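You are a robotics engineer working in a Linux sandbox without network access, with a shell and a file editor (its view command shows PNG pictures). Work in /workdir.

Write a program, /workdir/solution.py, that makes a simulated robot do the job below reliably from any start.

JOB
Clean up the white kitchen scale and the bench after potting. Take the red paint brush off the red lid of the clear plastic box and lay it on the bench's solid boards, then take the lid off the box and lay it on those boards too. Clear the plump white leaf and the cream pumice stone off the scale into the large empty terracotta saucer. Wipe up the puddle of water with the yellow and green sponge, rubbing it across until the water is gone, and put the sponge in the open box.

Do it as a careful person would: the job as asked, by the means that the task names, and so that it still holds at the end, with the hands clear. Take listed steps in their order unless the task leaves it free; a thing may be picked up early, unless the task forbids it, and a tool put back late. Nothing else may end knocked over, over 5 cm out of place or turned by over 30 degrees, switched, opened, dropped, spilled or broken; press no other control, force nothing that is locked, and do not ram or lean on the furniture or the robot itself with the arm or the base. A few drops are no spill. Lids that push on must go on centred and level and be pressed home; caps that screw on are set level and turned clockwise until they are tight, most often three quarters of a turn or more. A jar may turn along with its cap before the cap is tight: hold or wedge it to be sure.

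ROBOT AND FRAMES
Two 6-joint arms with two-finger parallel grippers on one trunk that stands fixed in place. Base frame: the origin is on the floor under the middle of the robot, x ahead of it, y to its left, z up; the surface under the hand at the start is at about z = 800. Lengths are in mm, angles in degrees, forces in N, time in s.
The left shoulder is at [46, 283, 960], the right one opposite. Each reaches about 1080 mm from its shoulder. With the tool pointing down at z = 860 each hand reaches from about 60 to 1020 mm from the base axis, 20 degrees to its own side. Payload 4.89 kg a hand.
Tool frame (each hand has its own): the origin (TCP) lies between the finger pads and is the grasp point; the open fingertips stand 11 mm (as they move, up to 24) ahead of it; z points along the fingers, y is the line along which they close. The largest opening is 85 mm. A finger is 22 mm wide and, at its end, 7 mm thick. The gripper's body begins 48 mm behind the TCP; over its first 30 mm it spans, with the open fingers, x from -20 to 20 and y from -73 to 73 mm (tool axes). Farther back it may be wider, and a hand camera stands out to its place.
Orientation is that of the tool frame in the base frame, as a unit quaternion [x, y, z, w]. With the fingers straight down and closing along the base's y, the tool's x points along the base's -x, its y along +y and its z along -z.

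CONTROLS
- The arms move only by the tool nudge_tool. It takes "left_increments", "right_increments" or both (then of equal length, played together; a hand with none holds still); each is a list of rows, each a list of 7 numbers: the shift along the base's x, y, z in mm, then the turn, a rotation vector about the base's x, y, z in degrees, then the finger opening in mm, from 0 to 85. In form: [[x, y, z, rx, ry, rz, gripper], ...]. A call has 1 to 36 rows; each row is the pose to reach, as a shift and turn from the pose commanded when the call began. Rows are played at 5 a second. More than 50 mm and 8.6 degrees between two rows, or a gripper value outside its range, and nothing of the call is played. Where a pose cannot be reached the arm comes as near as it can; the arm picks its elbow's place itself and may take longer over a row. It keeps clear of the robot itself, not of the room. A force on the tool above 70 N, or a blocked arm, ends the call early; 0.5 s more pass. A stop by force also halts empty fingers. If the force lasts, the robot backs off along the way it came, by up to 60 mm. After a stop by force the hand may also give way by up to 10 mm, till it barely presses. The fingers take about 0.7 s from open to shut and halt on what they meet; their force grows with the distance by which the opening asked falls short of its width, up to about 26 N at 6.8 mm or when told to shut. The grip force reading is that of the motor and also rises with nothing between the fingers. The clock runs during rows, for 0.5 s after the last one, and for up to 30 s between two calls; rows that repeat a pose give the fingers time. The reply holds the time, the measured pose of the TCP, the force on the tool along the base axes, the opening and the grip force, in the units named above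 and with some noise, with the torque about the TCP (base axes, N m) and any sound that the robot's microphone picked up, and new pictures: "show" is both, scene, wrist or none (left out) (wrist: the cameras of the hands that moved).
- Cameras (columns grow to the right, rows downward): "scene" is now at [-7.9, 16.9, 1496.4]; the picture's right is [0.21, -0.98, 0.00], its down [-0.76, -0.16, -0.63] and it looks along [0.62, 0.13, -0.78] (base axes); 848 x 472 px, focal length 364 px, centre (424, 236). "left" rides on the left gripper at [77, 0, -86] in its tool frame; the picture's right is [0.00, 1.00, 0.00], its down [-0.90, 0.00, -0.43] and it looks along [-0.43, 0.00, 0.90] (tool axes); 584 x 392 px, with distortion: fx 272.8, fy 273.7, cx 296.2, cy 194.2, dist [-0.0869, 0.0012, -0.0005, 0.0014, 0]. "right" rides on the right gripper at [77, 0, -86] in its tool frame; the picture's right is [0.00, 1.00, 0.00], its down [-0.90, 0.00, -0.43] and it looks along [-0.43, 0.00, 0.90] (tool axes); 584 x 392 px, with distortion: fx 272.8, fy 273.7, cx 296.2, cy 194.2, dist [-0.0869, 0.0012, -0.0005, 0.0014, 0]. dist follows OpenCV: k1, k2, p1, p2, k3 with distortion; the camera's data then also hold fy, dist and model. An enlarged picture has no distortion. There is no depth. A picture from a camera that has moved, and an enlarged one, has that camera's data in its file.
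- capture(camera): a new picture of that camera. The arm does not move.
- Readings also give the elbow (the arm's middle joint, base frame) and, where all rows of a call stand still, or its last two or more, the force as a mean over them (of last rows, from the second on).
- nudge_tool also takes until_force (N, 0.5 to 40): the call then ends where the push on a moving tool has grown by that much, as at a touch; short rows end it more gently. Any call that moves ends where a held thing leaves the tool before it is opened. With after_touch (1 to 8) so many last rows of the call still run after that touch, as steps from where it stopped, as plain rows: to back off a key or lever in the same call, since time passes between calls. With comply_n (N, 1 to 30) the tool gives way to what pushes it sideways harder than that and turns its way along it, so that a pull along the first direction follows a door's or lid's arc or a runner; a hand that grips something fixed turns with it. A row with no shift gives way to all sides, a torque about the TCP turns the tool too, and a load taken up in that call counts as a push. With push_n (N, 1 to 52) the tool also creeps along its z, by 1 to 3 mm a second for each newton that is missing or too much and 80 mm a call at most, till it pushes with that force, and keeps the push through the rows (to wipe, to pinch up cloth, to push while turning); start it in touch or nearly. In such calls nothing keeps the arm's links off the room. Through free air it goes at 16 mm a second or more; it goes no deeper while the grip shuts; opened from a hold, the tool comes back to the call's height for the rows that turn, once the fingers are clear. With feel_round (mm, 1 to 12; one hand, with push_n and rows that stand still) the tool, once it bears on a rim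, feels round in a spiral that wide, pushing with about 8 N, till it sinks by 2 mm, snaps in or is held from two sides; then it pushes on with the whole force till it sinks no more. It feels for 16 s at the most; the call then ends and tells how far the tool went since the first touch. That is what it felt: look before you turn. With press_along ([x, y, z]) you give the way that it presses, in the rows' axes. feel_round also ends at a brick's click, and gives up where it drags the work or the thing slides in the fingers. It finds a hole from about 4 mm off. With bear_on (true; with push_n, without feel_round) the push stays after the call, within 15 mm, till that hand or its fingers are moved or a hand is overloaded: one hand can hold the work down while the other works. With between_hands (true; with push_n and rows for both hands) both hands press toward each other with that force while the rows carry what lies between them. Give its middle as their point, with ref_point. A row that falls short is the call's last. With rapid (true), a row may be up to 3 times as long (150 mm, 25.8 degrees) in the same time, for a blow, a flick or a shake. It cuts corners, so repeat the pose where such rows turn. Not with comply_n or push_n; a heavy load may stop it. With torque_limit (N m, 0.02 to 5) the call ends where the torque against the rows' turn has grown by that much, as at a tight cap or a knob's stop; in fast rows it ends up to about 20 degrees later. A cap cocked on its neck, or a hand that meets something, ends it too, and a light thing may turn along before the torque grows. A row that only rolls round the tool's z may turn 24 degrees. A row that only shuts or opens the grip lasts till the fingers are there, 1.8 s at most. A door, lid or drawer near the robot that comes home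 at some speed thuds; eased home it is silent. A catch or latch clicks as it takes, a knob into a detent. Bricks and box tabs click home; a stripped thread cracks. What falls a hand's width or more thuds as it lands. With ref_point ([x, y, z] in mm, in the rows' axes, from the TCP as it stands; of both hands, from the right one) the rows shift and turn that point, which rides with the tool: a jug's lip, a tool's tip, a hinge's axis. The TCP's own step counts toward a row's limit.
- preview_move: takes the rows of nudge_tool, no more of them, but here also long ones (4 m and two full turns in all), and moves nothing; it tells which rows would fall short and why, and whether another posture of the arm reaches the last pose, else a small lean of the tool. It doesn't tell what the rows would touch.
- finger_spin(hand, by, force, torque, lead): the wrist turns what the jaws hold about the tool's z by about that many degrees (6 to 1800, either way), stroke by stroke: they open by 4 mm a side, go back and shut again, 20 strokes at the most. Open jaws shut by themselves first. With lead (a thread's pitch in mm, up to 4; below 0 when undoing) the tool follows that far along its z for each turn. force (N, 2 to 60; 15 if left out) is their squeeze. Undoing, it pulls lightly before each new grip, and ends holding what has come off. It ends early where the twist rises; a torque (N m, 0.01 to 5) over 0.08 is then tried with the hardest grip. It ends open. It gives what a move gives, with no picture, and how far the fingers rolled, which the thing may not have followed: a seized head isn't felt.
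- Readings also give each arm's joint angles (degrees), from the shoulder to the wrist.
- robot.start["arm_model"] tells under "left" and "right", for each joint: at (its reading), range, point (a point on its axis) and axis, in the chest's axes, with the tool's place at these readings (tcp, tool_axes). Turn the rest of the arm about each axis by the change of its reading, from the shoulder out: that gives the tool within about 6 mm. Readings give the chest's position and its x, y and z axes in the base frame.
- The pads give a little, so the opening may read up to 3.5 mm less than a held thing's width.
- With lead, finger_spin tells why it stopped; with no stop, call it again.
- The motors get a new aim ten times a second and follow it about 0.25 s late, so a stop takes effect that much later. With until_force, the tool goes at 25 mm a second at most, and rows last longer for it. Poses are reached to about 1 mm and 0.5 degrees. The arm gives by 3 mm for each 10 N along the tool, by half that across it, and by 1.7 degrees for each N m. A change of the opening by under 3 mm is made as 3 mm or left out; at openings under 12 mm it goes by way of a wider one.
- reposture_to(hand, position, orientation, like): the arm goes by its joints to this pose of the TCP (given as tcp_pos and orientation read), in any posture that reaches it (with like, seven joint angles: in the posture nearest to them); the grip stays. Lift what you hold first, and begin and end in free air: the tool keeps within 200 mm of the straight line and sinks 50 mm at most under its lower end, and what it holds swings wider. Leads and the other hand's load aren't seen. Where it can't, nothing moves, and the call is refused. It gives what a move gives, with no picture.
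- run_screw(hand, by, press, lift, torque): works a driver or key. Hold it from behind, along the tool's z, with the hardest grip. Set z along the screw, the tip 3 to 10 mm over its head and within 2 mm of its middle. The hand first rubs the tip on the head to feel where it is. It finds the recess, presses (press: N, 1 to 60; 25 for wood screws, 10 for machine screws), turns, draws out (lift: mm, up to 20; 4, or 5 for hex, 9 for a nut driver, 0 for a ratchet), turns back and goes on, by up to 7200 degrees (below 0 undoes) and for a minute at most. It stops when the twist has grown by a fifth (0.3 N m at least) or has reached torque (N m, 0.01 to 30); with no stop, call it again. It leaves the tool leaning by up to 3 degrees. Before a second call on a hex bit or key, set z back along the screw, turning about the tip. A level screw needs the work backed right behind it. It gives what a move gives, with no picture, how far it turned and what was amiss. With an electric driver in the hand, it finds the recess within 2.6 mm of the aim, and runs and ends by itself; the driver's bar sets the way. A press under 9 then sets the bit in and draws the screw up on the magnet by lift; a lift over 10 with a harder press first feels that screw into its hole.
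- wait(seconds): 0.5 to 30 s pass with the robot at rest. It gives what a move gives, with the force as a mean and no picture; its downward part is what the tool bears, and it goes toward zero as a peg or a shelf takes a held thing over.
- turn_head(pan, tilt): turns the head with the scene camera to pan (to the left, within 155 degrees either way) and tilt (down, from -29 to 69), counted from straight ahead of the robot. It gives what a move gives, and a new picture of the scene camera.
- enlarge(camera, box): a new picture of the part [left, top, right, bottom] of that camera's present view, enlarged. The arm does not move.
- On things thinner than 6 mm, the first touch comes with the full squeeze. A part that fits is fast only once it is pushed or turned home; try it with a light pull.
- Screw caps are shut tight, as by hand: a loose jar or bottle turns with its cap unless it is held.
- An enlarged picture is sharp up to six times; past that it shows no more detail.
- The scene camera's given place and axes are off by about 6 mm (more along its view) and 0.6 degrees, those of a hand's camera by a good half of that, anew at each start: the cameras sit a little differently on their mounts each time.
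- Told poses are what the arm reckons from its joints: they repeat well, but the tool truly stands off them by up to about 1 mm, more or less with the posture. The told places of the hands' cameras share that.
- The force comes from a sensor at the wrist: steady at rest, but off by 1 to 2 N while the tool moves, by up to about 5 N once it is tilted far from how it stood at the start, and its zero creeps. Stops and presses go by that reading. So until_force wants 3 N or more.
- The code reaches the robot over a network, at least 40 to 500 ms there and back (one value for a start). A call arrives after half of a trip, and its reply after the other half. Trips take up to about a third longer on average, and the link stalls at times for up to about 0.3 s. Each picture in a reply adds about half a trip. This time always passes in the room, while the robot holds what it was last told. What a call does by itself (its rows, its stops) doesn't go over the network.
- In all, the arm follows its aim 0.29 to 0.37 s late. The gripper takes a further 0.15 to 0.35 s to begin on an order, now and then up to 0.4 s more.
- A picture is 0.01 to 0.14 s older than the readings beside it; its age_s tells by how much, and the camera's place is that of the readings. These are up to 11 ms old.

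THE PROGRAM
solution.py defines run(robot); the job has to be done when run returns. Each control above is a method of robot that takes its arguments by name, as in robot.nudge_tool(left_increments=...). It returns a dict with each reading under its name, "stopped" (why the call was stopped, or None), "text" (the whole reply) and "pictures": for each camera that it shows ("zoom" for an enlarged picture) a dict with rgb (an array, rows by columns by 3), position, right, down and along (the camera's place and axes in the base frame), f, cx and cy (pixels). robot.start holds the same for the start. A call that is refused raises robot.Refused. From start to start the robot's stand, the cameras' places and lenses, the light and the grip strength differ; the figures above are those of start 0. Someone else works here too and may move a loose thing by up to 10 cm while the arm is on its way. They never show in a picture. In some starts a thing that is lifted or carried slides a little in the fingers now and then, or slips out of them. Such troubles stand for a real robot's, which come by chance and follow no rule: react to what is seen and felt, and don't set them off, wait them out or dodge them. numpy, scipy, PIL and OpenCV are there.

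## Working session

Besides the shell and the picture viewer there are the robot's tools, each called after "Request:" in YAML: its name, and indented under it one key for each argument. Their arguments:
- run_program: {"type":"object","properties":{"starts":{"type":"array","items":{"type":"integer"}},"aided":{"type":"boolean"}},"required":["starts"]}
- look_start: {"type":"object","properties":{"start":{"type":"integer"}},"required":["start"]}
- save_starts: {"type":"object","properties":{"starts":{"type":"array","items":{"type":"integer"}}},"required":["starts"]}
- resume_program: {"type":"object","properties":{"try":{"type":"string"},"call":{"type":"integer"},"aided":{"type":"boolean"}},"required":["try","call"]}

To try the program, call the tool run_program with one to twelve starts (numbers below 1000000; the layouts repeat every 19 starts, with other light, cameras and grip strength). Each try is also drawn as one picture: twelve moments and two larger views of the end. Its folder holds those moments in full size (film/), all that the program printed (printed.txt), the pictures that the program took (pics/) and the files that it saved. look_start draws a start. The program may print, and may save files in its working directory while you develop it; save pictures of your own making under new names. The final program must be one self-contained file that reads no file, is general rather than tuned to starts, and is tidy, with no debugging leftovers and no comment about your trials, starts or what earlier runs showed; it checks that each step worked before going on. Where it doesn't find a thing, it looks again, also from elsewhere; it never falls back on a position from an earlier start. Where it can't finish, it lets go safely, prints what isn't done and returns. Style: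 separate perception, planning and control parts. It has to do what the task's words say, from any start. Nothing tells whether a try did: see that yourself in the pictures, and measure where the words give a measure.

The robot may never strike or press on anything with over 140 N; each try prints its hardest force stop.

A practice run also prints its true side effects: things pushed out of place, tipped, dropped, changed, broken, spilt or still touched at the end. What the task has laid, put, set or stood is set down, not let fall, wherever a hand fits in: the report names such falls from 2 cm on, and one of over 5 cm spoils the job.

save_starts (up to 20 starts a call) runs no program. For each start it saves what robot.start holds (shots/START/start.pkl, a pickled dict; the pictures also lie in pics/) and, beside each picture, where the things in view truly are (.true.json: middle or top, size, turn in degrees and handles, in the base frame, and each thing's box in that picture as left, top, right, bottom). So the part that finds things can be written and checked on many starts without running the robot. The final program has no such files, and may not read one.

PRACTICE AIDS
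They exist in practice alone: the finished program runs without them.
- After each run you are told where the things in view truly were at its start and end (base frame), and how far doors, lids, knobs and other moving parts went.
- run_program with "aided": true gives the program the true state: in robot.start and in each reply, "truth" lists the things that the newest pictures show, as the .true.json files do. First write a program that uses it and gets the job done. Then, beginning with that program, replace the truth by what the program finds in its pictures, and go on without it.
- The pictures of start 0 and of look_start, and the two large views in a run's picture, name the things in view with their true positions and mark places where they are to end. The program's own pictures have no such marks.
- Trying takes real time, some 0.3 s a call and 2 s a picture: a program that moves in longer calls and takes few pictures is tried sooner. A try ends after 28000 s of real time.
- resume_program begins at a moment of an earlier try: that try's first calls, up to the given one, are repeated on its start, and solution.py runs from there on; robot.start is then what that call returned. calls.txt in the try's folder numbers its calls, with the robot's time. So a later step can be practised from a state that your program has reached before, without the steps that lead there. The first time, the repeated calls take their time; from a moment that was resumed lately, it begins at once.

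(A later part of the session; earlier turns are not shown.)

```bash
cd /workdir && head -c 29000 src/2_perception.py
```

```text
# ======================================================================================
# Perception
# ======================================================================================

MIN_SCORE, SURE_SCORE = 0.4, 0.68


def ramp(values, low, high):
    return np.clip((values - low) / (high - low), 0, 1).astype(np.float32)


def sample(image, pixels):
    return ndimage.map_coordinates(image, [pixels[..., 1], pixels[..., 0]], order=1)


def disc(radius):
    return cv2.getStructuringElement(cv2.MORPH_ELLIPSE, (2 * radius + 1, 2 * radius + 1))


def maximise(function, start, steps):
    simplex = np.add(start, np.vstack([np.zeros(len(start)), np.diag(steps)]))
    options = {"initial_simplex": simplex, "xatol": 0.05, "fatol": 1.0}
    return minimize(lambda x: -function(x), start, method="Nelder-Mead", options=options).x


class View:
    """A picture and its camera. Its tones are log green, log(red/green) and log(blue/green)."""

    def __init__(self, picture):
        self.lens = picture
        self.eye = np.array(picture["position"], float)
        self.axes = np.array([picture["right"], picture["down"], picture["along"]], float)
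        rgb = cv2.GaussianBlur(np.asarray(picture["rgb"], np.float32), (0, 0), 0.6)
        red, green, blue = np.moveaxis(np.log(rgb + 4), -1, 0)
        self.tones = np.dstack([green, red - green, blue - green])
        self.open = np.ones(green.shape, np.float32)

    def project(self, points):
        """Pixels of base-frame points; far outside the picture for those out of view."""
        x, y, depth = np.moveaxis((points - self.eye) @ self.axes.T, -1, 0)
        x, y = x / np.maximum(depth, 1.0), y / np.maximum(depth, 1.0)
        r2 = np.minimum(x * x + y * y, 2.5)
        k1, k2, p1, p2, k3 = self.lens.get("dist", np.zeros(5))
        radial = 1 + r2 * (k1 + r2 * (k2 + r2 * k3))
        u = x * (radial + 2 * (p1 * y + p2 * x)) + p2 * r2
        v = y * (radial + 2 * (p1 * y + p2 * x)) + p1 * r2
        pixels = np.stack([self.lens["cx"] + self.lens["f"] * u,
                           self.lens["cy"] + self.lens.get("fy", self.lens["f"]) * v], axis=-1)
        return np.clip(pixels, -5000, 5000)

    def cast(self, points, z):
        """Where the lines of sight through points cross a height."""
        rays = points - self.eye
        return self.eye[:2] + rays[:, :2] * (z - self.eye[2]) / rays[:, 2:]

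    def count_from(self, wood_tint):
        """Make the tones relative to the wood, which takes out exposure and colour cast."""
        self.tones[..., 1:] -= wood_tint
        light = self.tones[..., 0]
        woody = (np.abs(self.tones[..., 1:]).max(axis=-1) < 0.05) & (light > np.median(light) - 0.4)
        light -= np.median(light[woody]) if woody.mean() > 0.03 else np.percentile(light, 70)

    def hide(self, mask):
        self.open[cv2.dilate(mask.astype(np.uint8), disc(4)) > 0] = 0

    def hide_gripper(self, tcp, rotation, opening):
        mask = np.zeros(self.open.shape, np.uint8)
        for finger in finger_sections(opening):
            for pair in zip(finger, finger[1:]):
                pixels = self.project(tcp + rotation.apply(np.vstack(pair)))
                cv2.fillConvexPoly(mask, cv2.convexHull(pixels.astype(np.int32)), 1)
        self.hide(mask)


class Plan:
    """A view as seen from straight above, true to scale at height z; columns run along x."""

    def __init__(self, view, centre, radius, z, cell):
        ticks = np.arange(-int(radius / cell), int(radius / cell) + 1) * cell
        self.cell, self.z = cell, z
        self.xy = np.dstack(np.meshgrid(centre[0] + ticks, centre[1] + ticks))
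        pixels = view.project(at_height(self.xy, z)).astype(np.float32)
        self.tones = cv2.remap(view.tones, pixels, None, cv2.INTER_LINEAR)
        self.seen = cv2.remap(view.open, pixels, None, cv2.INTER_LINEAR) > 0.99

    def pixels(self, xy):
        return (xy - self.xy[0, 0]) / self.cell

    def blurred(self, image, sigma):
        weight = self.seen.astype(np.float32)
        return (cv2.GaussianBlur(image * weight, (0, 0), sigma / self.cell)
                / (cv2.GaussianBlur(weight, (0, 0), sigma / self.cell) + 1e-4))

    def filled(self, image):
        """An image in which each unseen cell repeats the nearest seen one."""
        return image[tuple(ndimage.distance_transform_edt(~self.seen, return_distances=False,
                                                          return_indices=True))]

    def surroundings(self, image, size):
        """The median of an image over a square of that size round each cell."""
        stride = max(1, int(size / self.cell / 13))
        coarse = self.filled(image)[::stride, ::stride]
        coarse = ndimage.median_filter(coarse, int(size / self.cell / stride) | 1)
        return cv2.resize(coarse, image.shape[::-1], interpolation=cv2.INTER_LINEAR)

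    def mask(self, outline):
        mask = np.zeros(self.seen.shape, np.uint8)
        return cv2.fillConvexPoly(mask, np.round(self.pixels(outline)).astype(np.int32), 1) > 0

    def stamp(self, outline, reach):
        """An outline round the origin as a filter kernel that reaches so far."""
        half = int(reach / self.cell) + 1
        size = 2 * half + 1
        corners = np.round((outline / self.cell + half) * 5 + 2).astype(np.int32)
        fine = cv2.fillConvexPoly(np.zeros((5 * size, 5 * size), np.float32), corners, 1)
        return cv2.resize(fine, (size, size), interpolation=cv2.INTER_AREA)

    def mean_under(self, image, kernel):
        """Mean of the seen part under the kernel; it fades where little of it is seen."""
        seen = self.seen.astype(np.float32)
        total, count = (cv2.filter2D(layer, -1, kernel, borderType=cv2.BORDER_CONSTANT)
                        for layer in (image * seen, seen))
        return total / np.maximum(count, 0.4 * kernel.sum())

    def enclosure(self, image, inside, outside):
        """1 where the image is full under the one kernel and empty under the other."""
        return np.maximum(self.mean_under(image, inside) + self.mean_under(1 - image, outside) - 1, 0)


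def wood_tint(view, centre):
    """The commonest tint on the bench round a place, which is that of its boards."""
    plan = Plan(view, centre, 350, BENCH, 5)
    tones = plan.tones[plan.seen]
    tints = tones[tones[:, 0] > np.percentile(tones[:, 0], 40), 1:]
    tint = np.median(tints, axis=0)
    for _ in range(5):
        tint = np.median(tints[np.abs(tints - tint).max(axis=1) < 0.07], axis=0)
    return tint


def mount_error(view, tcp, rotation):
    """A hand camera's true offset in the tool's axes, from the edges of the open fingers."""
    corners = np.array([[8, 49, 10], [8, 43, 10], [-11, 43, 10], [-11, 43, -15]])
    share = np.linspace(0.12, 0.88, 9)[:, None]
    edges = np.array([[(a + (b - a) * share) * [1, side, 1] for a, b in zip(corners, corners[1:])]
                      for side in (-1, 1)])
    green = np.exp(view.tones[..., 0])
    green = np.minimum(green / np.percentile(green, 70), 0.75)

    def contrast(offset, image):
        pixels = view.project(tcp + (edges - offset) @ rotation.as_matrix().T)
        run = pixels[:, :, -1:] - pixels[:, :, :1]
        outward = run[..., ::-1] * [[[[1, -1]]], [[[-1, 1]]]] / np.linalg.norm(run, axis=-1)[..., None]
        return np.mean(sample(image, pixels + outward) - sample(image, pixels - outward))

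    soft = cv2.GaussianBlur(green, (0, 0), 3)
    ticks = np.arange(-12, 12.1, 1.5)
    start = max(((x, y, z) for x in ticks for y in ticks for z in (-5, 0, 5)),
                key=lambda offset: contrast(offset, soft))
    sharp = cv2.GaussianBlur(green, (0, 0), 0.8)
    return maximise(lambda offset: contrast(offset, sharp), start, [1.5, 1.5, 1.5])


def sponge_colour(tones):
    _, red, blue = np.moveaxis(tones, -1, 0)
    green = ramp(-red, 0.12, 0.4) * ramp(-blue, -0.1, 0.05)
    yellow = ramp(-blue, 0.2, 0.7) * ramp(-red, -0.45, -0.3)
    return np.maximum(green, yellow)


def pale_colour(plan, colour):
    """The leaf is a little cooler in tint than the scale; the stone is between scale and wood."""
    light, red, blue = np.moveaxis(plan.tones, -1, 0)
    cool = plan.blurred(blue - red, 0.8)
    ground = plan.surroundings(cool, 60)
    broad = cv2.morphologyEx(plan.filled(cool), cv2.MORPH_OPEN, disc(int(17 / plan.cell)))
    cooler = cool - np.maximum(ground, broad + 0.01)
    if colour == "leaf":
        tint = ramp(cooler, 0.005, 0.025) * ramp(cool, 0.06, 0.12) * ramp(cool, 0.45, 0.35)
    else:
        apart = np.where(ground < 0.05, cooler, ground - cool)
        tint = ramp(apart, 0.015, 0.04) * ramp(cool, -0.03, 0.02) * ramp(cool, 0.19, 0.15)
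    on_terracotta = ramp(ground, -0.3, -0.5) * ramp(cool, -0.6, -0.2)
    near_print = cv2.dilate(ramp(-red - blue, 0.3, 0.5) * ramp(-red, 0.2, 0.3) * plan.seen,
                            disc(int(12 / plan.cell)))
    return np.maximum(tint, on_terracotta) * ramp(light, -1.1, -0.8) * (1 - near_print)


def evidence(plan, colour):
    """How well each cell of a plan has the colour, from 0 to 1."""
    if colour in ("leaf", "stone"):
        return pale_colour(plan, colour)
    if colour == "sponge":
        return sponge_colour(plan.tones)
    light, red, blue = np.moveaxis(plan.tones, -1, 0)
    grey = ramp(blue - red, 0.45, 0.35)
    return {
        "red": ramp(red, 0.1, 0.6) * ramp(blue, -0.45, -0.25),
        "terracotta": ramp(red, 0.1, 0.5) * ramp(blue, -0.1, -0.35),
        "white": ramp(blue - red, 0.03, 0.12) * grey * ramp(light, -0.6, -0.3),
        "clear": ramp(blue - red, 0.005, 0.085) * ramp(light, -1.0, -0.6),
        "steel": ramp(blue - red, -0.1, 0.05) * grey * ramp(light, -1.3, -0.9),
        "black": ramp(light + np.maximum(red, 0), -0.6, -1.3) * ramp(red, -0.45, -0.3),
    }[colour]


def match_shape(view, shape, z, near, radius, yaws):
    """The pose within the radius at which the shape's outline best encloses its colour."""
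    body, level = shape.layers[0]
    width = np.ptp(body, axis=0).min()
    border = np.clip(width / 4, 5, 14)
    reach = np.linalg.norm(shape.outline, axis=1).max() + border
    plan = Plan(view, near, radius + reach, z + level, np.clip(min(width / 15, radius / 50), 1, 5))
    images = {colour: evidence(plan, colour) for _, colour in ((body, shape.colour), *shape.marks)}
    light = plan.tones[..., 0]
    raised = ramp(plan.blurred(light, 1.5) - plan.blurred(light, 10), -0.04, 0.02)
    allowed = np.linalg.norm(plan.xy - near, axis=-1) <= radius
    best = Thing(shape, np.array(near), 0.0, z, 0.0)
    for yaw in yaws:
        inside = plan.stamp(turned(body, yaw), reach)
        outside = cv2.dilate(inside, disc(int(round(border / plan.cell)))) - inside
        if shape.rim:
            inside -= cv2.erode(inside, disc(int(round(shape.rim / plan.cell))))
        scores = plan.enclosure(images[shape.colour], inside, outside)
        if shape.pale:
            crown = plan.stamp(turned(shape.layers[1][0], yaw), reach)
            scores *= ramp(plan.enclosure(raised, crown, outside), 0.1, 0.5)
        for outline, colour in shape.marks:
            mark = plan.stamp(turned(outline, yaw), reach)
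            scores *= 0.25 + 0.75 * plan.mean_under(images[colour], mark)
        cell = np.unravel_index(np.argmax(scores * allowed), scores.shape)
        if scores[cell] > best.score:
            best = Thing(shape, plan.xy[cell], float(yaw), z, float(scores[cell]))
    return best


def silhouette(view, thing, level):
    """Points along the edge of a thing as the view shows it at a level, and their normals."""
    flat = view.cast(thing.placed(thing.shape.corners), level)
    hull = flat[cv2.convexHull(flat.astype(np.float32), returnPoints=False)[:, 0]]
    hull = np.vstack([hull, hull[:1]])
    way = np.r_[0, np.cumsum(np.linalg.norm(np.diff(hull, axis=0), axis=1))]
    stations = np.linspace(0, way[-1], 240, endpoint=False)
    edge = np.stack([np.interp(stations, way, hull[:, axis]) for axis in (0, 1)], axis=-1)
    run = np.roll(edge, -1, axis=0) - np.roll(edge, 1, axis=0)
    return edge, run[:, ::-1] * [1, -1] / np.linalg.norm(run, axis=1)[:, None]


def fit_edges(view, thing):
    """Refine a pose until the thing's silhouette lies on the edges of its colour."""
    body, level = thing.shape.layers[0]
    reach = np.linalg.norm(body, axis=1).max()
    plan = Plan(view, thing.xy, reach + 50, thing.z + level, 0.7)
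    image = evidence(plan, thing.shape.colour)
    trusted = cv2.erode(plan.seen.astype(np.float32), disc(4))
    sharpest = np.clip(reach / 40, 1, 1.5)

    def posed(pose):
        return replace(thing, xy=np.array(pose[:2]), yaw=float(pose[2]))

    def contrast(pose, smooth, sigma):
        edge, outward = silhouette(view, posed(pose), plan.z)
        step = (sample(smooth, plan.pixels(edge - sigma * outward))
                - sample(smooth, plan.pixels(edge + sigma * outward)))
        return np.mean(step * sample(trusted, plan.pixels(edge)))

    pose = [*thing.xy, thing.yaw]
    for sigma in (2.5 * sharpest, sharpest):
        smooth = plan.blurred(image, sigma)
        pose = maximise(lambda trial: contrast(trial, smooth, sigma), pose, [sigma, sigma, 3])
    return posed(pose)


def locate(view, shape, z, near, radius):
    """Find a shape that stands at a height, within the radius of a place; or None."""
    rough = match_shape(view, shape, z, near, radius, np.arange(0, max(shape.period, 1), 7.5))
    if rough.score < MIN_SCORE / 2:
        return None
    fine = fit_edges(view, rough)
    score = match_shape(view, shape, z, fine.xy, 1.0, [fine.yaw]).score
    yaw = wrapped(fine.yaw, shape.period) if shape.period else 0.0
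    return Thing(shape, fine.xy, yaw, z, score) if score >= MIN_SCORE else None


def locate_tilted_lid(view, near, box):
    """Fit a lid that is tilted about its length to the largest red patch; a steep one faces
    away from the box off which it slid. None if no lid fits."""
    plan = Plan(view, near, 240, BENCH + 50, 1.0)
    labels, count = ndimage.label((evidence(plan, LID.colour) > 0.5) & plan.seen)
    if not count:
        return None
    patch = labels == 1 + np.argmax(np.bincount(labels.ravel())[1:])
    cells, ways = plan.xy[patch], heading(np.arange(0, 360, 10))
    reach, farthest = (cells @ ways).max(axis=0), (cells @ ways).argmax(axis=0)
    in_sight = cv2.erode(plan.seen.astype(np.uint8), disc(3), borderValue=0)[patch][farthest] > 0

    def posed(pose):
        return Thing(LID, pose[:2], pose[2], pose[3], tilt=pose[4])

    def misfit(pose):
        excess = (view.cast(posed(pose).placed(LID.corners), plan.z) @ ways).max(axis=0) - reach
        return np.where(in_sight, excess, np.minimum(excess, 0))

    middle, length = cells.mean(axis=0), bearing(np.linalg.eigh(np.cov(cells.T))[1][:, 1])
    yaw = wrapped(length, 180, bearing(box.xy - middle) + 90)
    bounds = [-np.inf] * 3 + [BENCH - 10, -40], [np.inf] * 3 + [BENCH + 90, 95]
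    best = min((least_squares(misfit, [*middle, yaw, plan.z, tilt], bounds=bounds)
                for tilt in (-15, 15, 45, 85)), key=lambda fit: fit.cost)
    if best.fun.std() > 2 or in_sight.mean() < 0.7:
        return None
    lid = posed(best.x)
    return lid if lid.tilt >= 0 else replace(lid, yaw=lid.yaw + 180, tilt=-lid.tilt)


@dataclass(frozen=True, eq=False)
class Puddle:
    cells: np.ndarray       # places that it wets
    area: float

    @property
    def xy(self):
        return (self.cells.min(axis=0) + self.cells.max(axis=0)) / 2


def hide_things(plan, view, things):
    for thing in things:
        whole = replace(thing.shape, layers=((thing.shape.outline, 0),
                                             (thing.shape.outline, thing.shape.height)))
        edge, outward = silhouette(view, replace(thing, shape=whole), plan.z)
        plan.seen &= ~plan.mask(edge + 12 * outward)


def wetness(plan):
    """Wet boards are greyer and darker than the dry ones round them; about 1 under water."""
    light, red, blue = np.moveaxis(plan.tones, -1, 0)
    plan.seen &= (np.abs(red) < 0.15) & (np.abs(blue) < 0.2) & (light > -0.7)
    greyer, darker = (plan.surroundings(tone, 170) - plan.blurred(tone, 3) for tone in (red, light))
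    return greyer / 0.05 * ramp(darker, 0.0, 0.08) * plan.seen


def find_puddle(view, near, radius, things):
    """The largest wet patch on the bare boards, or None."""
    plan = Plan(view, near, radius + 80, BENCH, 2)
    hide_things(plan, view, things)
    if not plan.seen.any():
        return None
    wet = cv2.morphologyEx((wetness(plan) > 0.5).astype(np.uint8), cv2.MORPH_OPEN, disc(2))
    boards = bare_boards(plan)
    labels, count = ndimage.label(wet)
    best = None
    for label in range(1, count + 1):
        patch = labels == label
        puddle = Puddle(plan.xy[patch], patch.sum() * plan.cell ** 2)
        if puddle.area < (best.area if best else 120) or distance(puddle.xy, near) > radius:
            continue
        inner, outer = (cv2.dilate(patch.astype(np.uint8), disc(r)) > 0 for r in (5, 14))
        if boards[outer & ~inner].mean() > 0.6:
            best = puddle
    return best


def bare_boards(plan):
    """Where a plan shows smooth wood, seams and specks apart."""
    size = int(12 / plan.cell) | 1
    light, red, blue = (ndimage.median_filter(tone, size) for tone in np.moveaxis(plan.tones, -1, 0))
    rough = cv2.morphologyEx(light, cv2.MORPH_GRADIENT, disc(max(1, int(4 / plan.cell)))) > 0.14
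    return (plan.seen & ~rough & (np.abs(light) < 0.5) & (np.abs(red) < 0.09)
            & (blue > -0.14) & (blue - red < 0.1))
```

```bash
cd /workdir && cat src/3_planning.py src/4_control.py
```

```text
# ======================================================================================
# Planning
# ======================================================================================

CLEARANCE = 14              # under a carried thing
TRAVEL_HEIGHT = BENCH + 150  # of the TCP of an empty hand
WIPING_PITCH = 40


@dataclass(frozen=True, eq=False)
class Pose:
    """A pose of the tool; see tool_rotation."""
    position: np.ndarray
    yaw: float = 0.0
    pitch: float = 0.0

    @property
    def rotation(self):
        return tool_rotation(self.yaw, self.pitch)

    def ahead(self, reach):
        return self.position + self.rotation.apply([0, 0, reach])

    def shifted(self, shift):
        return replace(self, position=self.position + shift)

    def raised(self, height):
        return self.shifted([0, 0, height])

    def at(self, z):
        return self.raised(z - self.position[2])


@dataclass(frozen=True)
class Grip:
    point: tuple            # of the fingertips, along and across the thing
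    height: float           # of the fingertips over its foot
    width: float            # between the closed fingers
    opening: float          # to take it
    squeeze: float = 0.0    # opening asked for while it is held
    pitch: float = 0.0
    hang: float = 0.0       # how far it hangs under its foot when lifted
    leeway: float = 0.0     # how far the point may shift along it


GRIPS = {
    BRUSH: Grip((0, 0), 3.5, 38, 58, hang=3),
    LID: Grip((0, -43), 14, 12, 30, hang=12),
    LEAF: Grip((0, 0), 2, 11.5, 32, leeway=10),
    STONE: Grip((0, 0), 3, 28, 52),
    # The box has no room for open fingers, so the sponge is held by one end and goes in
    # tilted, with the fingertips staying over the rim.
    SPONGE: Grip((-25, 0), 12, 41, 85, squeeze=40, pitch=WIPING_PITCH, hang=6),
}
EASY_HOLD = np.array([650.0, -200])     # a place where the left hand reaches a box with ease
HOMES = {"left": Pose(np.array([480.0, 330, 1100])), "right": Pose(np.array([500.0, -450, 1100]))}


def aimed_at(xy, z, reach, yaw=0.0, pitch=0.0):
    """The pose whose axis meets a point so far ahead of the TCP."""
    return Pose(Pose(at_height(xy, z), yaw, pitch).ahead(-reach), yaw, pitch)


def grip_pose(thing, near_yaw=0.0, pitch=None):
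    """The pose in which the hand holds a thing."""
    grip = GRIPS[thing.shape]
    return aimed_at(thing.point(*grip.point), thing.z + grip.height, tip_lead(grip.width),
                    wrapped(thing.yaw, 180, near_yaw), grip.pitch if pitch is None else pitch)


def has_room(pose, opening, obstacles, margin):
    """Whether the gripper stays clear of the obstacles in a pose."""
    sections = finger_sections(opening)
    edges = np.linspace(sections[:, :-1], sections[:, 1:], 5).reshape(-1, 3)
    points = pose.position + pose.rotation.apply(edges)
    return not any(other.covers(points[points[:, 2] < other.top, :2], margin) for other in obstacles)


def as_gripped(thing, obstacles, margin=4):
    """The thing's place and yaw as the hand can take it, or None if it is hemmed in."""
    grip, period = GRIPS[thing.shape], thing.shape.period
    for yaw in [wrapped(thing.yaw, period, -10)] if period else [0, -45, 45, -90]:
        for along in (0, grip.leeway, -grip.leeway):
            trial = replace(thing.moved(along * heading(yaw)), yaw=yaw)
            if has_room(grip_pose(trial, -10), grip.opening, obstacles, margin):
                return trial
    return None


def freeing_shift(thing, obstacles):
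    """A short slide after which the hand has room to take a thing, or None."""
    def frees(shift):
        moved = thing.moved(shift)
        return not any(moved.meets(other, 2) for other in obstacles) and as_gripped(moved, obstacles)

    for length in range(10, 130, 10):
        ways = [way for way in heading(np.arange(0, 360, 20)).T if frees(length * way)]
        if ways:
            middle = max(ways, key=lambda way: np.sum(np.dot(ways, way)))
            return next(filter(frees, np.outer(length + np.array([25, 12, 0]), middle)))
    return None


def toppling_shift(thing, obstacles):
    """A push that lays a standing sponge flat, toward the side that has more room."""
    return max((55 * heading(thing.yaw + turn) for turn in (-90, 90)),
               key=lambda shift: min(distance(thing.xy + shift, other.xy) for other in obstacles))


def supports(xy, things):
    return [thing for thing in things if thing.shape in (SAUCER, BOX, SCALE, LID) and thing.covers(xy)]


def resting_height(shape, xy, things):
    """The height at which a shape would lie at a place."""
    under = supports(xy, things)
    if shape is LID:
        return LID_ON_BOX if under else LID_ON_BENCH
    return max((thing.z + FLOOR_THICKNESS if thing.shape in (SAUCER, BOX) else thing.top
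                for thing in under), default=BENCH)


def search_places(last_seen, side, spacing):
    """Places to look at for a thing: where it was, then outward from there on the arm's side."""
    sign = 1 if side == "left" else -1
    grid = [np.array([x, sign * y]) for x in np.arange(640.0, 941, spacing)
            for y in np.arange(-150.0, 651, spacing)]
    if last_seen is None:
        return sorted(grid, key=lambda place: abs(place[1] - sign * 200))
    return [last_seen] + sorted(grid, key=lambda place: distance(place, last_seen))[:10]


def free_spot(plan, thing, yaw, wish, allowed):
    """The place nearest to the wish where a thing, turned to yaw, has bare boards; or None."""
    outline = replace(thing, xy=np.zeros(2), yaw=yaw).outline(18)
    room = plan.stamp(outline, np.linalg.norm(outline, axis=1).max())
    bare = bare_boards(plan)
    if thing.z <= LID_ON_BENCH or thing.tilt:
        bare |= plan.seen & plan.mask(thing.outline(25))
    bare = cv2.filter2D(bare.astype(np.float32), -1, room, borderType=cv2.BORDER_CONSTANT)
    spots = plan.xy[(bare > room.sum() - 1) & allowed]
    return min(spots, key=lambda spot: distance(spot, wish), default=None)


def saucer_spot(saucer, occupants):
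    """Where to lay a thing in the saucer: to its far side, or opposite what is there."""
    if not occupants:
        return saucer.xy + [19, 0]
    return saucer.xy + 26 * heading(bearing(saucer.xy - occupants[0].xy))


def carry_way(load, goal, obstacles):
    """Places of a carried thing, up to one over the goal: as low as the things on the way allow."""
    shares = np.linspace(0, 1, int(distance(load.xy, goal.xy) / 20) + 2)
    stations = [load] + [replace(load.moved((goal.xy - load.xy) * share), yaw=goal.yaw)
                         for share in shares[1:]]
    tops = [max([BENCH] + [other.top for other in obstacles if station.meets(other, 25)])
            for station in stations]
    heights = np.maximum.accumulate(tops[::-1])[::-1] + CLEARANCE + GRIPS[load.shape].hang
    way = [replace(load, z=max(load.z, heights[0]))]
    for station, height in zip(stations[1:], heights[1:]):
        way.append(replace(station, z=way[-1].z))
        if height < way[-1].z:
            way.append(replace(station, z=height))
    return way


def box_hold(box):
    """The left hand's way to the box's near end, camera up, and the pose that holds the box."""
    def pose(back, aside, height, pitch):
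        return Pose(at_height(box.point(-back, aside), BENCH + height), box.yaw - 180, pitch)

    way = [Pose(np.array([520.0, box.xy[1] + 250, BENCH + 200]), -90), pose(150, 110, 180, -30),
           pose(150, 0, 100, -65), pose(125, 0, 22, -65)]
    return way, pose(52, 0, 20, -65)


def edge_pinch(lid):
    """The pose that pinches a tilted lid's raised edge."""
    edge = lid.placed([0, -43, 9])
    return aimed_at(edge[:2], edge[2] - 4, tip_lead(17), wrapped(lid.yaw, 180))


def tipping_poses(lid, spot):
    """Pinch poses that turn a tilted lid down about its lower edge until it lies on the spot."""
    flat = replace(spot, yaw=wrapped(spot.yaw, 180, lid.yaw))
    states = [replace(flat, tilt=tilt) for tilt in np.linspace(lid.tilt, 8, 8)]
    return [edge_pinch(state).shifted(flat.placed([0, 49, 0]) - state.placed([0, 49, 0]))
            for state in states]


def wiping_strokes(puddle, obstacles, axis):
    """Pairs of places between which the sponge rubs along an axis, clear of the obstacles."""
    low, high = puddle.cells.min(axis=0), puddle.cells.max(axis=0)
    across = 1 - axis
    cover = np.ptp(SPONGE.outline, axis=0)[across] - 30
    spread = max((high[across] - low[across] - cover) / 2, 7)
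    strokes = []
    for lane in np.linspace(-spread, spread, int(2 * spread / cover) + 2):
        places = np.tile(puddle.xy + lane * np.eye(2)[across], (25, 1))
        places[:, axis] = np.linspace(low[axis] - 25, high[axis] + 25, len(places))
        free = [not any(Thing(SPONGE, place, 0.0, BENCH).meets(other, 12) for other in obstacles)
                for place in places]
        labels, count = ndimage.label(free)
        if count:
            run = places[labels == 1 + np.argmax(np.bincount(labels)[1:])]
            strokes.append((run[0], run[-1]))
    return strokes


def stowing_pose(box):
    """The sponge's far end is on the box's floor and the fingertips are just over its rim."""
    return Pose(at_height(box.point(-8), box.top + 22.5), box.yaw, 0.0)


# ======================================================================================
# Control
# ======================================================================================

MAX_ROWS = 25               # keeps the turn of one call under half a circle
ROW_TURN = 7.0
TRAVEL, CARRY, CREEP = 45.0, 22.0, 1.5      # mm a row


class Setback(Exception):
    """A step went wrong in a way that another attempt may mend."""


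class Arm:
    """One arm with its gripper and camera. `pose` is the pose last commanded."""

    def __init__(self, robot, side):
        self.robot, self.side = robot, side
        self.reply = robot.start
        self.pose = HOMES[side]
        self.pose, self.rotation = self.measured()
        self.opening = 85.0
        self.load = None
        self.slipped = False    # whether the load has left the fingers
        self.way_out = []       # poses that lead back out of a tight place
        self.tint = None
        self.mount_errors = []

    @property
    def gap(self):
        return self.reply[f"{self.side}_finger_gap"]

    def holds(self, width, tolerance=7):
        return abs(self.gap - width) < tolerance and self.reply[f"{self.side}_gripper_force"] > 1

    def measured(self):
        rotation = Rotation.from_quat(self.reply[f"{self.side}_orientation"])
        _, across, along = rotation.as_matrix().T
        yaw = wrapped(np.degrees(np.arctan2(-across[0], across[1])), 360, self.pose.yaw)
        pitch = np.degrees(np.arctan2(along[:2] @ heading(yaw), -along[2]))
        return Pose(np.array(self.reply[f"{self.side}_tcp_pos"], float), yaw, pitch), rotation

    def row(self, pose):
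        turn = (pose.rotation * self.rotation.inv()).as_rotvec(degrees=True)
        return [float(value) for value in (*(pose.position - self.pose.position), *turn, self.opening)]

    def rows(self, poses):
        return {f"{self.side}_increments": [self.row(pose) for pose in poses]}

    def can_reach(self, *poses):
        return f"{self.side} hand would fall short" not in self.robot.preview_move(**self.rows(poses))

    def move(self, *poses, step=TRAVEL, settle=0, **force):
        """Go through the poses. With until_force, stop on meeting something and return True."""
        steps, last = [], self.pose
        for pose in poses:
            shift, yaw, pitch = pose.position - last.position, pose.yaw - last.yaw, pose.pitch - last.pitch
            count = int(np.ceil(max(np.linalg.norm(shift) / step, np.hypot(yaw, pitch) / ROW_TURN)))
            steps += [Pose(last.position + shift * share, last.yaw + yaw * share, last.pitch + pitch * share)
                      for share in np.linspace(0, 1, count + 1)[1:]]
            last = pose
        steps += [last] * settle
        return any(self.play(steps[first:first + MAX_ROWS], force)
                   for first in range(0, len(steps), MAX_ROWS))

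    def play(self, steps, force):
        self.reply = self.robot.nudge_tool(**self.rows(steps), **force)
        self.pose, self.rotation = steps[-1], steps[-1].rotation
        stopped = self.reply["stopped"]
        pose, rotation = self.measured()
        short = distance(pose.position, self.pose.position) > 8
        if stopped or short or "push_n" in force:
            self.pose, self.rotation = pose, rotation
        if stopped and "left the tool" in stopped:
            self.slipped = True
            raise Setback(f"what the {self.side} hand held has slipped out")
        if (stopped or short) and not force:
            raise Setback(f"{self.side} hand: {stopped or 'it did not get there'}")
        return bool(stopped)

    def set_fingers(self, opening):
        self.opening = float(np.clip(opening, 0, 85))
        self.move(settle=3)

    def over(self, pose, height):
        """A pose lifted to a height, and drawn in toward the robot as far as the reach asks."""
        if pose.position[2] >= height:
            return pose
        pose = pose.at(height)
        while pose.position[0] > 750 and not self.can_reach(pose.shifted([10, 0, 0])):
            pose = pose.shifted([-25, 0, 0])
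        return pose

    def travel(self, pose):
        """Go to a pose by a way that passes over the things on the bench."""
        height = max(TRAVEL_HEIGHT, min(self.pose.position[2], pose.position[2]))
        if distance(pose.position[:2], self.pose.position[:2]) < 30:
            height = 0
        self.move(self.over(self.pose, height), self.over(pose, height), pose,
                  step=CARRY if self.load else TRAVEL, settle=2)

    def go_home(self):
        """Take the empty hand up and out of the way."""
        home = HOMES[self.side]
        if distance(self.pose.position, home.position) < 5:
            return
        if self.way_out:
            way, self.way_out = self.way_out, []
            self.set_fingers(85)
            self.move(way[0], step=8)
            self.move(*way[1:])
        self.move(self.over(self.pose, TRAVEL_HEIGHT))
        self.opening = 85.0
        self.move(self.over(self.pose, BENCH + 200), home, settle=1)
        self.pose, self.rotation = self.measured()

    def look(self):
        """A view from the hand's camera, corrected for how the camera sits on its mount."""
        view = View(self.robot.capture(camera=self.side)["pictures"][self.side])
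        pose, rotation = self.measured()
        if len(self.mount_errors) < 3 and self.gap > 84:
            self.mount_errors.append(mount_error(view, pose.position, rotation))
        if self.mount_errors:
            view.eye += rotation.apply(np.median(self.mount_errors, axis=0))
        view.hide_gripper(pose.position, rotation, self.gap)
        if self.tint is None:
            self.tint = wood_tint(view, pose.position[:2])
        view.count_from(self.tint)
        if self.load and self.load.shape is SPONGE:
            view.hide(sponge_colour(view.tones) > 0.3)
        return view


def head_view(robot, pan):
    view = View(robot.turn_head(pan=pan, tilt=43)["pictures"]["scene"])
    view.count_from(wood_tint(view, 750 * heading(pan)))
    return view
```

```bash
cd /workdir && cat src/5_job.py
```

```text
# ======================================================================================
# The job
# ======================================================================================

ATTEMPTS = 6
MOVED_AT_MOST = 130         # how far from its last place a thing is looked for in one view
LEANS = (0, 12, 24, 36)     # pitches that stretch the reach
TOUCH = 3.0                 # N


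class Job:
    def __init__(self, robot):
        self.robot = robot
        self.left, self.right = Arm(robot, "left"), Arm(robot, "right")
        self.things = {}        # shape -> where it was last seen or left
        self.puddle = None
        self.box_open = False
        self.wiping_begun = False

    # ---- Looking ---------------------------------------------------------------------

    def others(self, shape):
        return [thing for key, thing in self.things.items() if key is not shape]

    def obstacles(self, shape):
        """The things that stand beside a thing and may be in the hand's way."""
        thing, others = self.things[shape], self.others(shape)
        under = supports(thing.xy, others)
        return [other for other in others if other not in under and other.top > thing.z + 3]

    def height_at(self, shape, xy):
        if shape is LID and not self.box_open:
            return LID_ON_BOX
        if shape in (SCALE, SAUCER, BOX):
            return BENCH
        return resting_height(shape, xy, self.others(shape))

    def sightings(self, view, shape, near, radius):
        """Where a view may show a thing, for each height that it could lie at; likeliest first."""
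        around = [near, *(near + radius * heading(np.arange(0, 360, 30)).T)]
        around += [other.xy for other in self.others(shape) if distance(other.xy, near) < radius]
        for z in dict.fromkeys(self.height_at(shape, place) for place in around):
            thing = locate(view, shape, z, near, radius)
            if thing and self.height_at(shape, thing.xy) != z:
                thing = locate(view, shape, self.height_at(shape, thing.xy), thing.xy, 50)
            yield thing
        if shape is SPONGE:
            yield from (locate(view, standing, BENCH, near, radius) for standing in STANDING_SPONGES)

    def recognise(self, view, shape, near, radius=MOVED_AT_MOST):
        """Locate a thing in a view and remember it; None if it is not there."""
        best = None
        for thing in filter(None, self.sightings(view, shape, near, radius)):
            if best is None or thing.score > best.score:
                best = self.things[shape] = thing
            if best.score > SURE_SCORE:
                break
        if best and shape is LID and not self.box_open:
            self.things[BOX] = Thing(BOX, best.xy, best.yaw, BENCH)
        return best

    def survey(self, shapes):
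        """Take rough places from the head's camera, turning it until all the shapes are seen."""
        for arm in (self.left, self.right):
            if not arm.load:
                arm.go_home()
        for pan in (0, -25, 25):
            view, middle = head_view(self.robot, pan), 720 * heading(pan)
            shapes = [shape for shape in shapes if not self.recognise(view, shape, middle, 450)]
            if self.puddle is None:
                self.puddle = find_puddle(view, middle, 450, self.things.values())
            if not shapes:
                return True
        return False

    def within_reach(self, arm, pose_at):
        """The first pose that the arm reaches as the tool leans more and more, or None."""
        return next((pose for pose in map(pose_at, LEANS)
                     if arm.can_reach(pose.shifted([12, 0, 12]))), None)

    def hover(self, arm, xy, reach):
        """Bring the hand's camera over a place; False if that is out of reach."""
        pose = self.within_reach(arm, lambda pitch: aimed_at(xy, BENCH, reach, 0.0, pitch))
        if pose:
            if not arm.load:
                arm.opening = 85.0
            arm.travel(pose.at(max(pose.position[2], BENCH + 125)))
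        return pose is not None

    def find(self, arm, shape, hint=None):
        """Look at a thing from above, searching the bench if it is not where it was."""
        reach = {LEAF: 130, STONE: 130, SCALE: 230}.get(shape, 190)
        for _ in range(2):
            last = self.things[shape].xy if shape in self.things else hint
            for place in search_places(last, arm.side, 0.9 * reach):
                if not self.hover(arm, place, reach):
                    continue
                thing = self.recognise(arm.look(), shape, place)
                if thing and distance(thing.xy, place) > 40 and self.hover(arm, thing.xy, reach):
                    thing = self.recognise(arm.look(), shape, thing.xy, 50)
                if thing:
                    return thing
            if shape not in (LID, SPONGE, SCALE, SAUCER) or not self.survey([shape]):
                break
        raise Setback(f"the {shape.name} was not found")

    def close_in(self, arm, thing, go_to):
        """Go to a thing and look again, until the look from there agrees with where it went."""
        shape = thing.shape
        for _ in range(5):
            go_to(thing)
            seen = self.recognise(arm.look(), shape, thing.xy)
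            if seen is None:
                thing = self.find(arm, shape)
                continue
            yaw = wrapped(seen.yaw, shape.period, thing.yaw) if shape.period else thing.yaw
            if seen.shape is shape and distance(seen.xy, thing.xy) < 8 and abs(yaw - thing.yaw) < 8:
                return replace(seen, yaw=yaw)
            thing = seen
        raise Setback(f"the {shape.name} is seen at another place each time")

    def spot_beside_box(self, shape, wish):
        """A thing's place on bare boards, about `wish` to the right of the box and in line with it."""
        thing, box = self.things[shape], self.things[BOX]
        yaw = wrapped(box.yaw, 180, thing.yaw)
        for extra in (0, 150):
            middle = box.xy + [0, -wish - extra]
            if self.hover(self.right, middle, 290):
                view = self.right.look()
                plan = Plan(view, middle, 330, BENCH, 3)
                hide_things(plan, view, self.others(shape))
                offsets = plan.xy - box.xy
                allowed = (offsets[..., 1] < 20 - wish) & (np.abs(offsets[..., 0]) < 150)
                beside = box.xy + [10, -wish] - turned(shape.outline.mean(axis=0), yaw)
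                spot = free_spot(plan, thing, yaw, beside, allowed)
                if spot is not None:
                    return Thing(shape, spot, yaw, resting_height(shape, spot, []))
        raise Setback(f"no free boards were found for the {shape.name}")

    # ---- Handling --------------------------------------------------------------------

    def slide(self, arm, shape, shift):
        """Press the shut fingers lightly on a thing and slide it."""
        thing, yaw = self.things[shape], bearing(shift)
        width = np.ptp(thing.shape.outline, axis=0).min()
        spot = thing.xy + max(8, width / 4) * heading(yaw)
        pose = aimed_at(spot, thing.z + 2, tip_lead(0), wrapped(yaw, 180))
        above = max(thing.top, BENCH + 70) + 45
        arm.opening = 0.0
        arm.travel(pose.at(above))
        if arm.move(pose.raised(-4), step=4, until_force=TOUCH):
            arm.move(settle=3, push_n=4)
            arm.move(arm.pose.shifted([*shift, 0]), step=4, push_n=4)
        arm.move(arm.pose.at(above), step=10)
        self.find(arm, shape)

    def free(self, arm, shape):
        """Give the hand room at a thing that is hemmed in or stands on edge."""
        for _ in range(4):
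            thing, obstacles = self.things[shape], self.obstacles(shape)
            if thing.shape is not shape:
                shift = toppling_shift(thing, obstacles)
            elif as_gripped(thing, obstacles):
                return
            else:
                shift = freeing_shift(thing, obstacles)
            if shift is None:
                return
            self.slide(arm, shape, shift)

    def pick(self, arm, shape):
        """Close the fingers on a thing where it lies."""
        grip = GRIPS[shape]

        def aim(seen):
            thing = seen.shape is shape and as_gripped(seen, self.obstacles(shape), 0)
            if not thing:
                raise Setback(f"the hand has no room at the {shape.name}")
            return thing

        def go_over(seen):
            arm.opening = grip.opening
            arm.travel(grip_pose(aim(seen), -10).raised(50))

        self.free(arm, shape)
        thing = aim(self.close_in(arm, self.things[shape], go_over))
        pose = grip_pose(thing, -10)
        arm.move(pose.raised(45), step=10, settle=1)
        if shape is LID:
            # One finger comes down on the lid's sunken middle, the other outside its rim.
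            arm.move(pose.raised(14), step=5, until_force=TOUCH)
            if not arm.move(pose.raised(-8), step=1, until_force=TOUCH):
                raise Setback("the fingers did not meet the lid")
            arm.move(arm.pose.raised(0.5))
        elif arm.move(pose, step=5, until_force=4) and arm.pose.position[2] > pose.position[2] + 5:
            raise Setback(f"the fingers met something on the way to the {shape.name}")
        arm.set_fingers(grip.squeeze)
        arm.load = thing
        self.check_load(arm)

    def check_load(self, arm):
        if not arm.holds(GRIPS[arm.load.shape].width):
            raise Setback(f"the fingers do not hold the {arm.load.shape.name} properly")

    def carry(self, arm, goal, pitch=None):
        """Take the load to just over the goal, where the tool has the given pitch."""
        goal = replace(goal, yaw=wrapped(goal.yaw, goal.shape.period or 180, arm.load.yaw))
        way = carry_way(arm.load, goal, self.others(goal.shape))
        pitches = np.linspace(arm.pose.pitch, arm.pose.pitch if pitch is None else pitch, len(way))
        poses = [arm.pose]
        for load, lean in zip(way, pitches):
            poses.append(grip_pose(load, arm.pose.yaw + load.yaw - arm.load.yaw, lean))
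        arm.move(poses[1], step=8)
        arm.move(*poses[2:], step=CARRY, settle=2)
        arm.load = way[-1]
        self.check_load(arm)

    def set_down(self, arm, goal):
        """Lower the load until it bears and let go; returns how far over the goal it stopped."""
        pose = grip_pose(goal, arm.pose.yaw, arm.pose.pitch)
        arm.move(pose.at(min(arm.pose.position[2], pose.position[2] + 20)), step=10)
        arm.move(pose.raised(-8), step=CREEP, until_force=TOUCH)
        height = arm.pose.position[2] - pose.position[2]
        self.things[goal.shape] = goal
        self.let_go(arm)
        return height

    def let_go(self, arm):
        arm.load = None
        arm.set_fingers(arm.gap + 14 if arm.opening < 20 else 70)
        arm.move(arm.pose.raised(50), step=10)

    def make_safe(self):
        """Set down what is held, note where that was or where it slipped, and park both hands."""
        for arm in (self.right, self.left):
            tips = arm.pose.ahead(tip_lead(arm.gap))
            if arm.load:
                self.things[arm.load.shape] = replace(arm.load, xy=tips[:2])
            if arm.load and not arm.slipped:
                box = self.things.get(BOX)
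                floor = box.top if box and box.covers(tips[:2], 10) else BENCH + 2
                arm.move(arm.pose.raised(min(0, floor - tips[2])), step=3, until_force=TOUCH)
                self.let_go(arm)
            elif not arm.way_out and arm.pose.position[2] < BENCH + 120:
                arm.move(arm.pose.raised(40), step=10)
            arm.load, arm.slipped = None, False
            arm.go_home()

    # ---- Steps -----------------------------------------------------------------------

    def prepare(self):
        self.survey([LID, SPONGE, SCALE, SAUCER])
        self.find(self.left, SCALE)
        self.left.go_home()

    def make_way_for_left_hand(self):
        self.right.travel(Pose(at_height(self.things[BOX].xy + [0, -200], BENCH + 200)))

    def lay_beside_box(self, spot):
        """Lay the right hand's load on its spot and check that it lies there."""
        spot = replace(spot, yaw=wrapped(spot.yaw, spot.shape.period, self.right.load.yaw))
        self.carry(self.right, spot)
        height = self.set_down(self.right, spot)
        if self.left.way_out:
            self.make_way_for_left_hand()
            self.left.go_home()
        laid = self.find(self.right, spot.shape)
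        if height > 11 or distance(laid.xy, spot.xy) > 22:
            raise Setback(f"the {spot.shape.name} does not lie flat on its spot")

    def take_brush_off(self):
        lid = self.find(self.right, LID)
        self.find(self.right, BRUSH, lid.xy)
        spot = self.spot_beside_box(BRUSH, 300)
        self.pick(self.right, BRUSH)
        self.lay_beside_box(spot)

    def hold_box(self):
        """Hold the box by its near end: it is so light that it would rise with its lid."""
        lid = self.things[LID]
        way, hold = box_hold(lid)
        self.make_way_for_left_hand()
        self.left.move(way[0])
        if not self.left.can_reach(*way[1:], hold):
            self.left.go_home()
            self.slide(self.right, LID, 40 * heading(bearing(EASY_HOLD - lid.xy)))
            raise Setback("the box was out of the left hand's reach")
        self.left.move(*way[1:])
        self.left.way_out = way[::-1]
        self.right.travel(grip_pose(lid).raised(50))
        seen = self.recognise(self.right.look(), LID, lid.xy)
        if seen is None or distance(seen.xy, lid.xy) > 10:
            raise Setback("the box is no longer where it was")
        way, hold = box_hold(seen)
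        if self.left.move(way[-1], hold, step=5, until_force=4):
            raise Setback("the fingers met something on the way round the box")
        self.left.set_fingers(60)
        if self.left.gap < 70:
            raise Setback("the fingers missed the box")

    def pull_lid_off(self):
        arm = self.right
        if arm.move(arm.pose.raised(8), step=1, until_force=35):
            raise Setback("the lid does not come off")
        self.box_open = True
        arm.move(arm.pose.raised(22), step=8)
        arm.load = replace(arm.load, z=arm.load.z + 30)
        if arm.reply["left_finger_gap"] < 70:
            raise Setback("the box came up with its lid")

    def tilted_lid(self):
        """The lid's pose if it lies askew on or against the box, else None."""
        xy = self.things[LID].xy
        for aside in ([10, 0], [-40, 0], [50, 50], [50, -50]):
            if self.hover(self.right, xy + aside, 230):
                lid = locate_tilted_lid(self.right.look(), xy, self.things[BOX])
                if lid:
                    self.things[LID] = lid
                    return lid if lid.tilt > 6 else None
        return None

    def tip_lid_down(self, lid, spot):
        """Pinch a tilted lid by its raised edge and let it down on the spot."""
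        arm, pinch, poses = self.right, edge_pinch(lid), tipping_poses(lid, spot)
        self.box_open = True
        arm.opening = 44.0
        arm.travel(pinch.raised(50))
        arm.move(pinch, step=3, until_force=TOUCH)
        arm.set_fingers(0)
        arm.load = lid
        if not arm.holds(17, 11):
            raise Setback("the fingers missed the lid's raised edge")
        over_box = poses[0].position[2] + BOX.height + CLEARANCE
        arm.move(arm.pose.at(over_box), poses[0].at(over_box), poses[0].raised(12), step=12)
        arm.move(*poses, step=5, until_force=5)
        self.things[LID] = spot
        self.let_go(arm)

    def take_lid_off(self):
        tilted = self.tilted_lid()
        if tilted:
            self.tip_lid_down(tilted, self.spot_beside_box(LID, 140))
        on_box = self.find(self.right, LID).z == LID_ON_BOX
        spot = self.spot_beside_box(LID, 140)
        if on_box:
            self.hold_box()
        self.pick(self.right, LID)
        if on_box:
            self.pull_lid_off()
        self.lay_beside_box(spot)

    def clear_into_saucer(self, shape):
        arm = self.left
        self.right.go_home()
        scale = self.find(arm, SCALE)
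        saucer = self.find(arm, SAUCER)
        thing = self.find(arm, shape, scale.point(20))
        if saucer.covers(thing.xy, -15):
            return
        for other in {LEAF, STONE} - set(self.things):
            self.recognise(arm.look(), other, thing.xy)
        self.pick(arm, shape)

        def goal_in(dish):
            occupants = [other for other in self.others(shape)
                         if other.shape in (LEAF, STONE) and dish.covers(other.xy)]
            return replace(arm.load, xy=saucer_spot(dish, occupants), z=dish.z + FLOOR_THICKNESS,
                           yaw=arm.load.yaw - arm.pose.yaw)

        def go_over(dish):
            goal = goal_in(dish)
            pose = self.within_reach(arm, lambda pitch: grip_pose(goal, 0.0, pitch).raised(50))
            if pose is None:
                raise Setback("the saucer is out of reach")
            self.carry(arm, goal, pose.pitch)

        self.set_down(arm, goal_in(self.close_in(arm, saucer, go_over)))
        if not self.find(arm, SAUCER).covers(self.find(arm, shape).xy, -15):
            raise Setback(f"the {shape.name} is not in the saucer")

    def take_sponge(self):
        if not self.right.load:
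            self.find(self.right, SPONGE)
            self.pick(self.right, SPONGE)

    def look_for_puddle(self):
        last = self.puddle.xy if self.puddle else None
        for place in search_places(last, "right", 170):
            if self.hover(self.right, place, 200):
                puddle = find_puddle(self.right.look(), place, MOVED_AT_MOST, self.things.values())
                if puddle:
                    return puddle
        raise Setback("the puddle was not found")

    def rub(self, puddle, axis):
        """Rub the sponge to and fro across a puddle."""
        arm = self.right
        for ends in wiping_strokes(puddle, self.others(SPONGE), axis):
            start, end = (Thing(SPONGE, place, 0.0, BENCH) for place in ends)
            self.carry(arm, start, WIPING_PITCH)
            arm.move(grip_pose(start).raised(-4), step=2, until_force=3.5)
            z = arm.pose.position[2] - 2
            arm.load = start
            arm.move(grip_pose(start).at(z))
            for place in (end, start) * 2:
                arm.move(grip_pose(place).at(z), step=12)

    def water_left(self):
        """Look at the puddle's place from the side, past the sponge in the hand."""
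        arm, xy = self.right, self.puddle.xy
        for aside in (-125, -150):
            self.carry(arm, Thing(SPONGE, xy + [10, aside], 0.0, BENCH))
            arm.load = replace(arm.load, z=max(arm.load.z, BENCH + 65))
            arm.move(grip_pose(arm.load), grip_pose(arm.load, pitch=12), step=CARRY, settle=2)
            view = arm.look()
            if sample(view.open, view.project(at_height(self.puddle.cells, BENCH))).mean() > 0.97:
                return find_puddle(view, xy, 70, self.others(SPONGE))
        raise Setback("the puddle's place cannot be seen")

    def wipe_puddle(self):
        self.left.go_home()
        if not self.wiping_begun:
            self.puddle = self.look_for_puddle()
        self.take_sponge()
        water = self.puddle
        for axis in (1, 0, 1, 0):
            self.wiping_begun = True
            self.rub(water, axis)
            water = self.water_left()
            if water is None:
                return
        raise Setback("there is still water")

    def sponge_in_box(self):
        sponge = self.find(self.right, SPONGE)
        box = self.recognise(self.right.look(), BOX, self.things[BOX].xy) or self.things[BOX]
        return all(box.covers(corner) for corner in sponge.outline())

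    def stow_sponge(self):
        arm = self.right
        if not arm.load and self.sponge_in_box():
            return
        self.take_sponge()

        def go_over(box):
            arm.travel(stowing_pose(box).shifted([18, 0, 72]))

        box = self.close_in(arm, self.things[BOX], go_over)
        pose = stowing_pose(box)
        arm.move(pose.raised(70), step=10, settle=1)
        arm.move(pose, step=3, until_force=TOUCH)
        if arm.pose.position[2] > pose.position[2] + 8:
            # The sponge hangs steeply: stand its end farther in and draw its top back and down.
            arm.move(arm.pose.raised(6), arm.pose.shifted([*(30 * heading(box.yaw)), 6]), step=5)
            arm.move(arm.pose.raised(-6), pose, step=3, until_force=8)
        self.things[SPONGE] = Thing(SPONGE, box.xy, box.yaw, BENCH + FLOOR_THICKNESS)
        arm.load = None
        arm.set_fingers(58)
        self.let_go(arm)
        if not self.sponge_in_box():
            raise Setback("the sponge is not in the box")

    def attempt(self, step):
        """Try a step until it works, making the hands safe after each setback."""
        for _ in range(ATTEMPTS):
            if self.works(step):
                return True
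            if not self.works(self.make_safe):
                self.works(self.make_safe)
        return False

    def works(self, action):
        try:
            action()
        except (Setback, self.robot.Refused) as trouble:
            print(f"Setback: {trouble}.")
            return False
        return True


def run(robot):
    job = Job(robot)
    steps = [
        ("find the things on the bench", job.prepare),
        ("lay the brush on the boards", job.take_brush_off),
        ("lay the lid on the boards", job.take_lid_off),
        ("clear the leaf into the saucer", lambda: job.clear_into_saucer(LEAF)),
        ("clear the stone into the saucer", lambda: job.clear_into_saucer(STONE)),
        ("wipe up the puddle", job.wipe_puddle),
        ("put the sponge in the box", job.stow_sponge),
        ("take the hands clear", job.make_safe),
    ]
    for done, (_, step) in enumerate(steps):
        if not job.attempt(step):
            print("Not done: " + "; ".join(name for name, _ in steps[done:]) + ".")
            return
    print("The job is done.")
```

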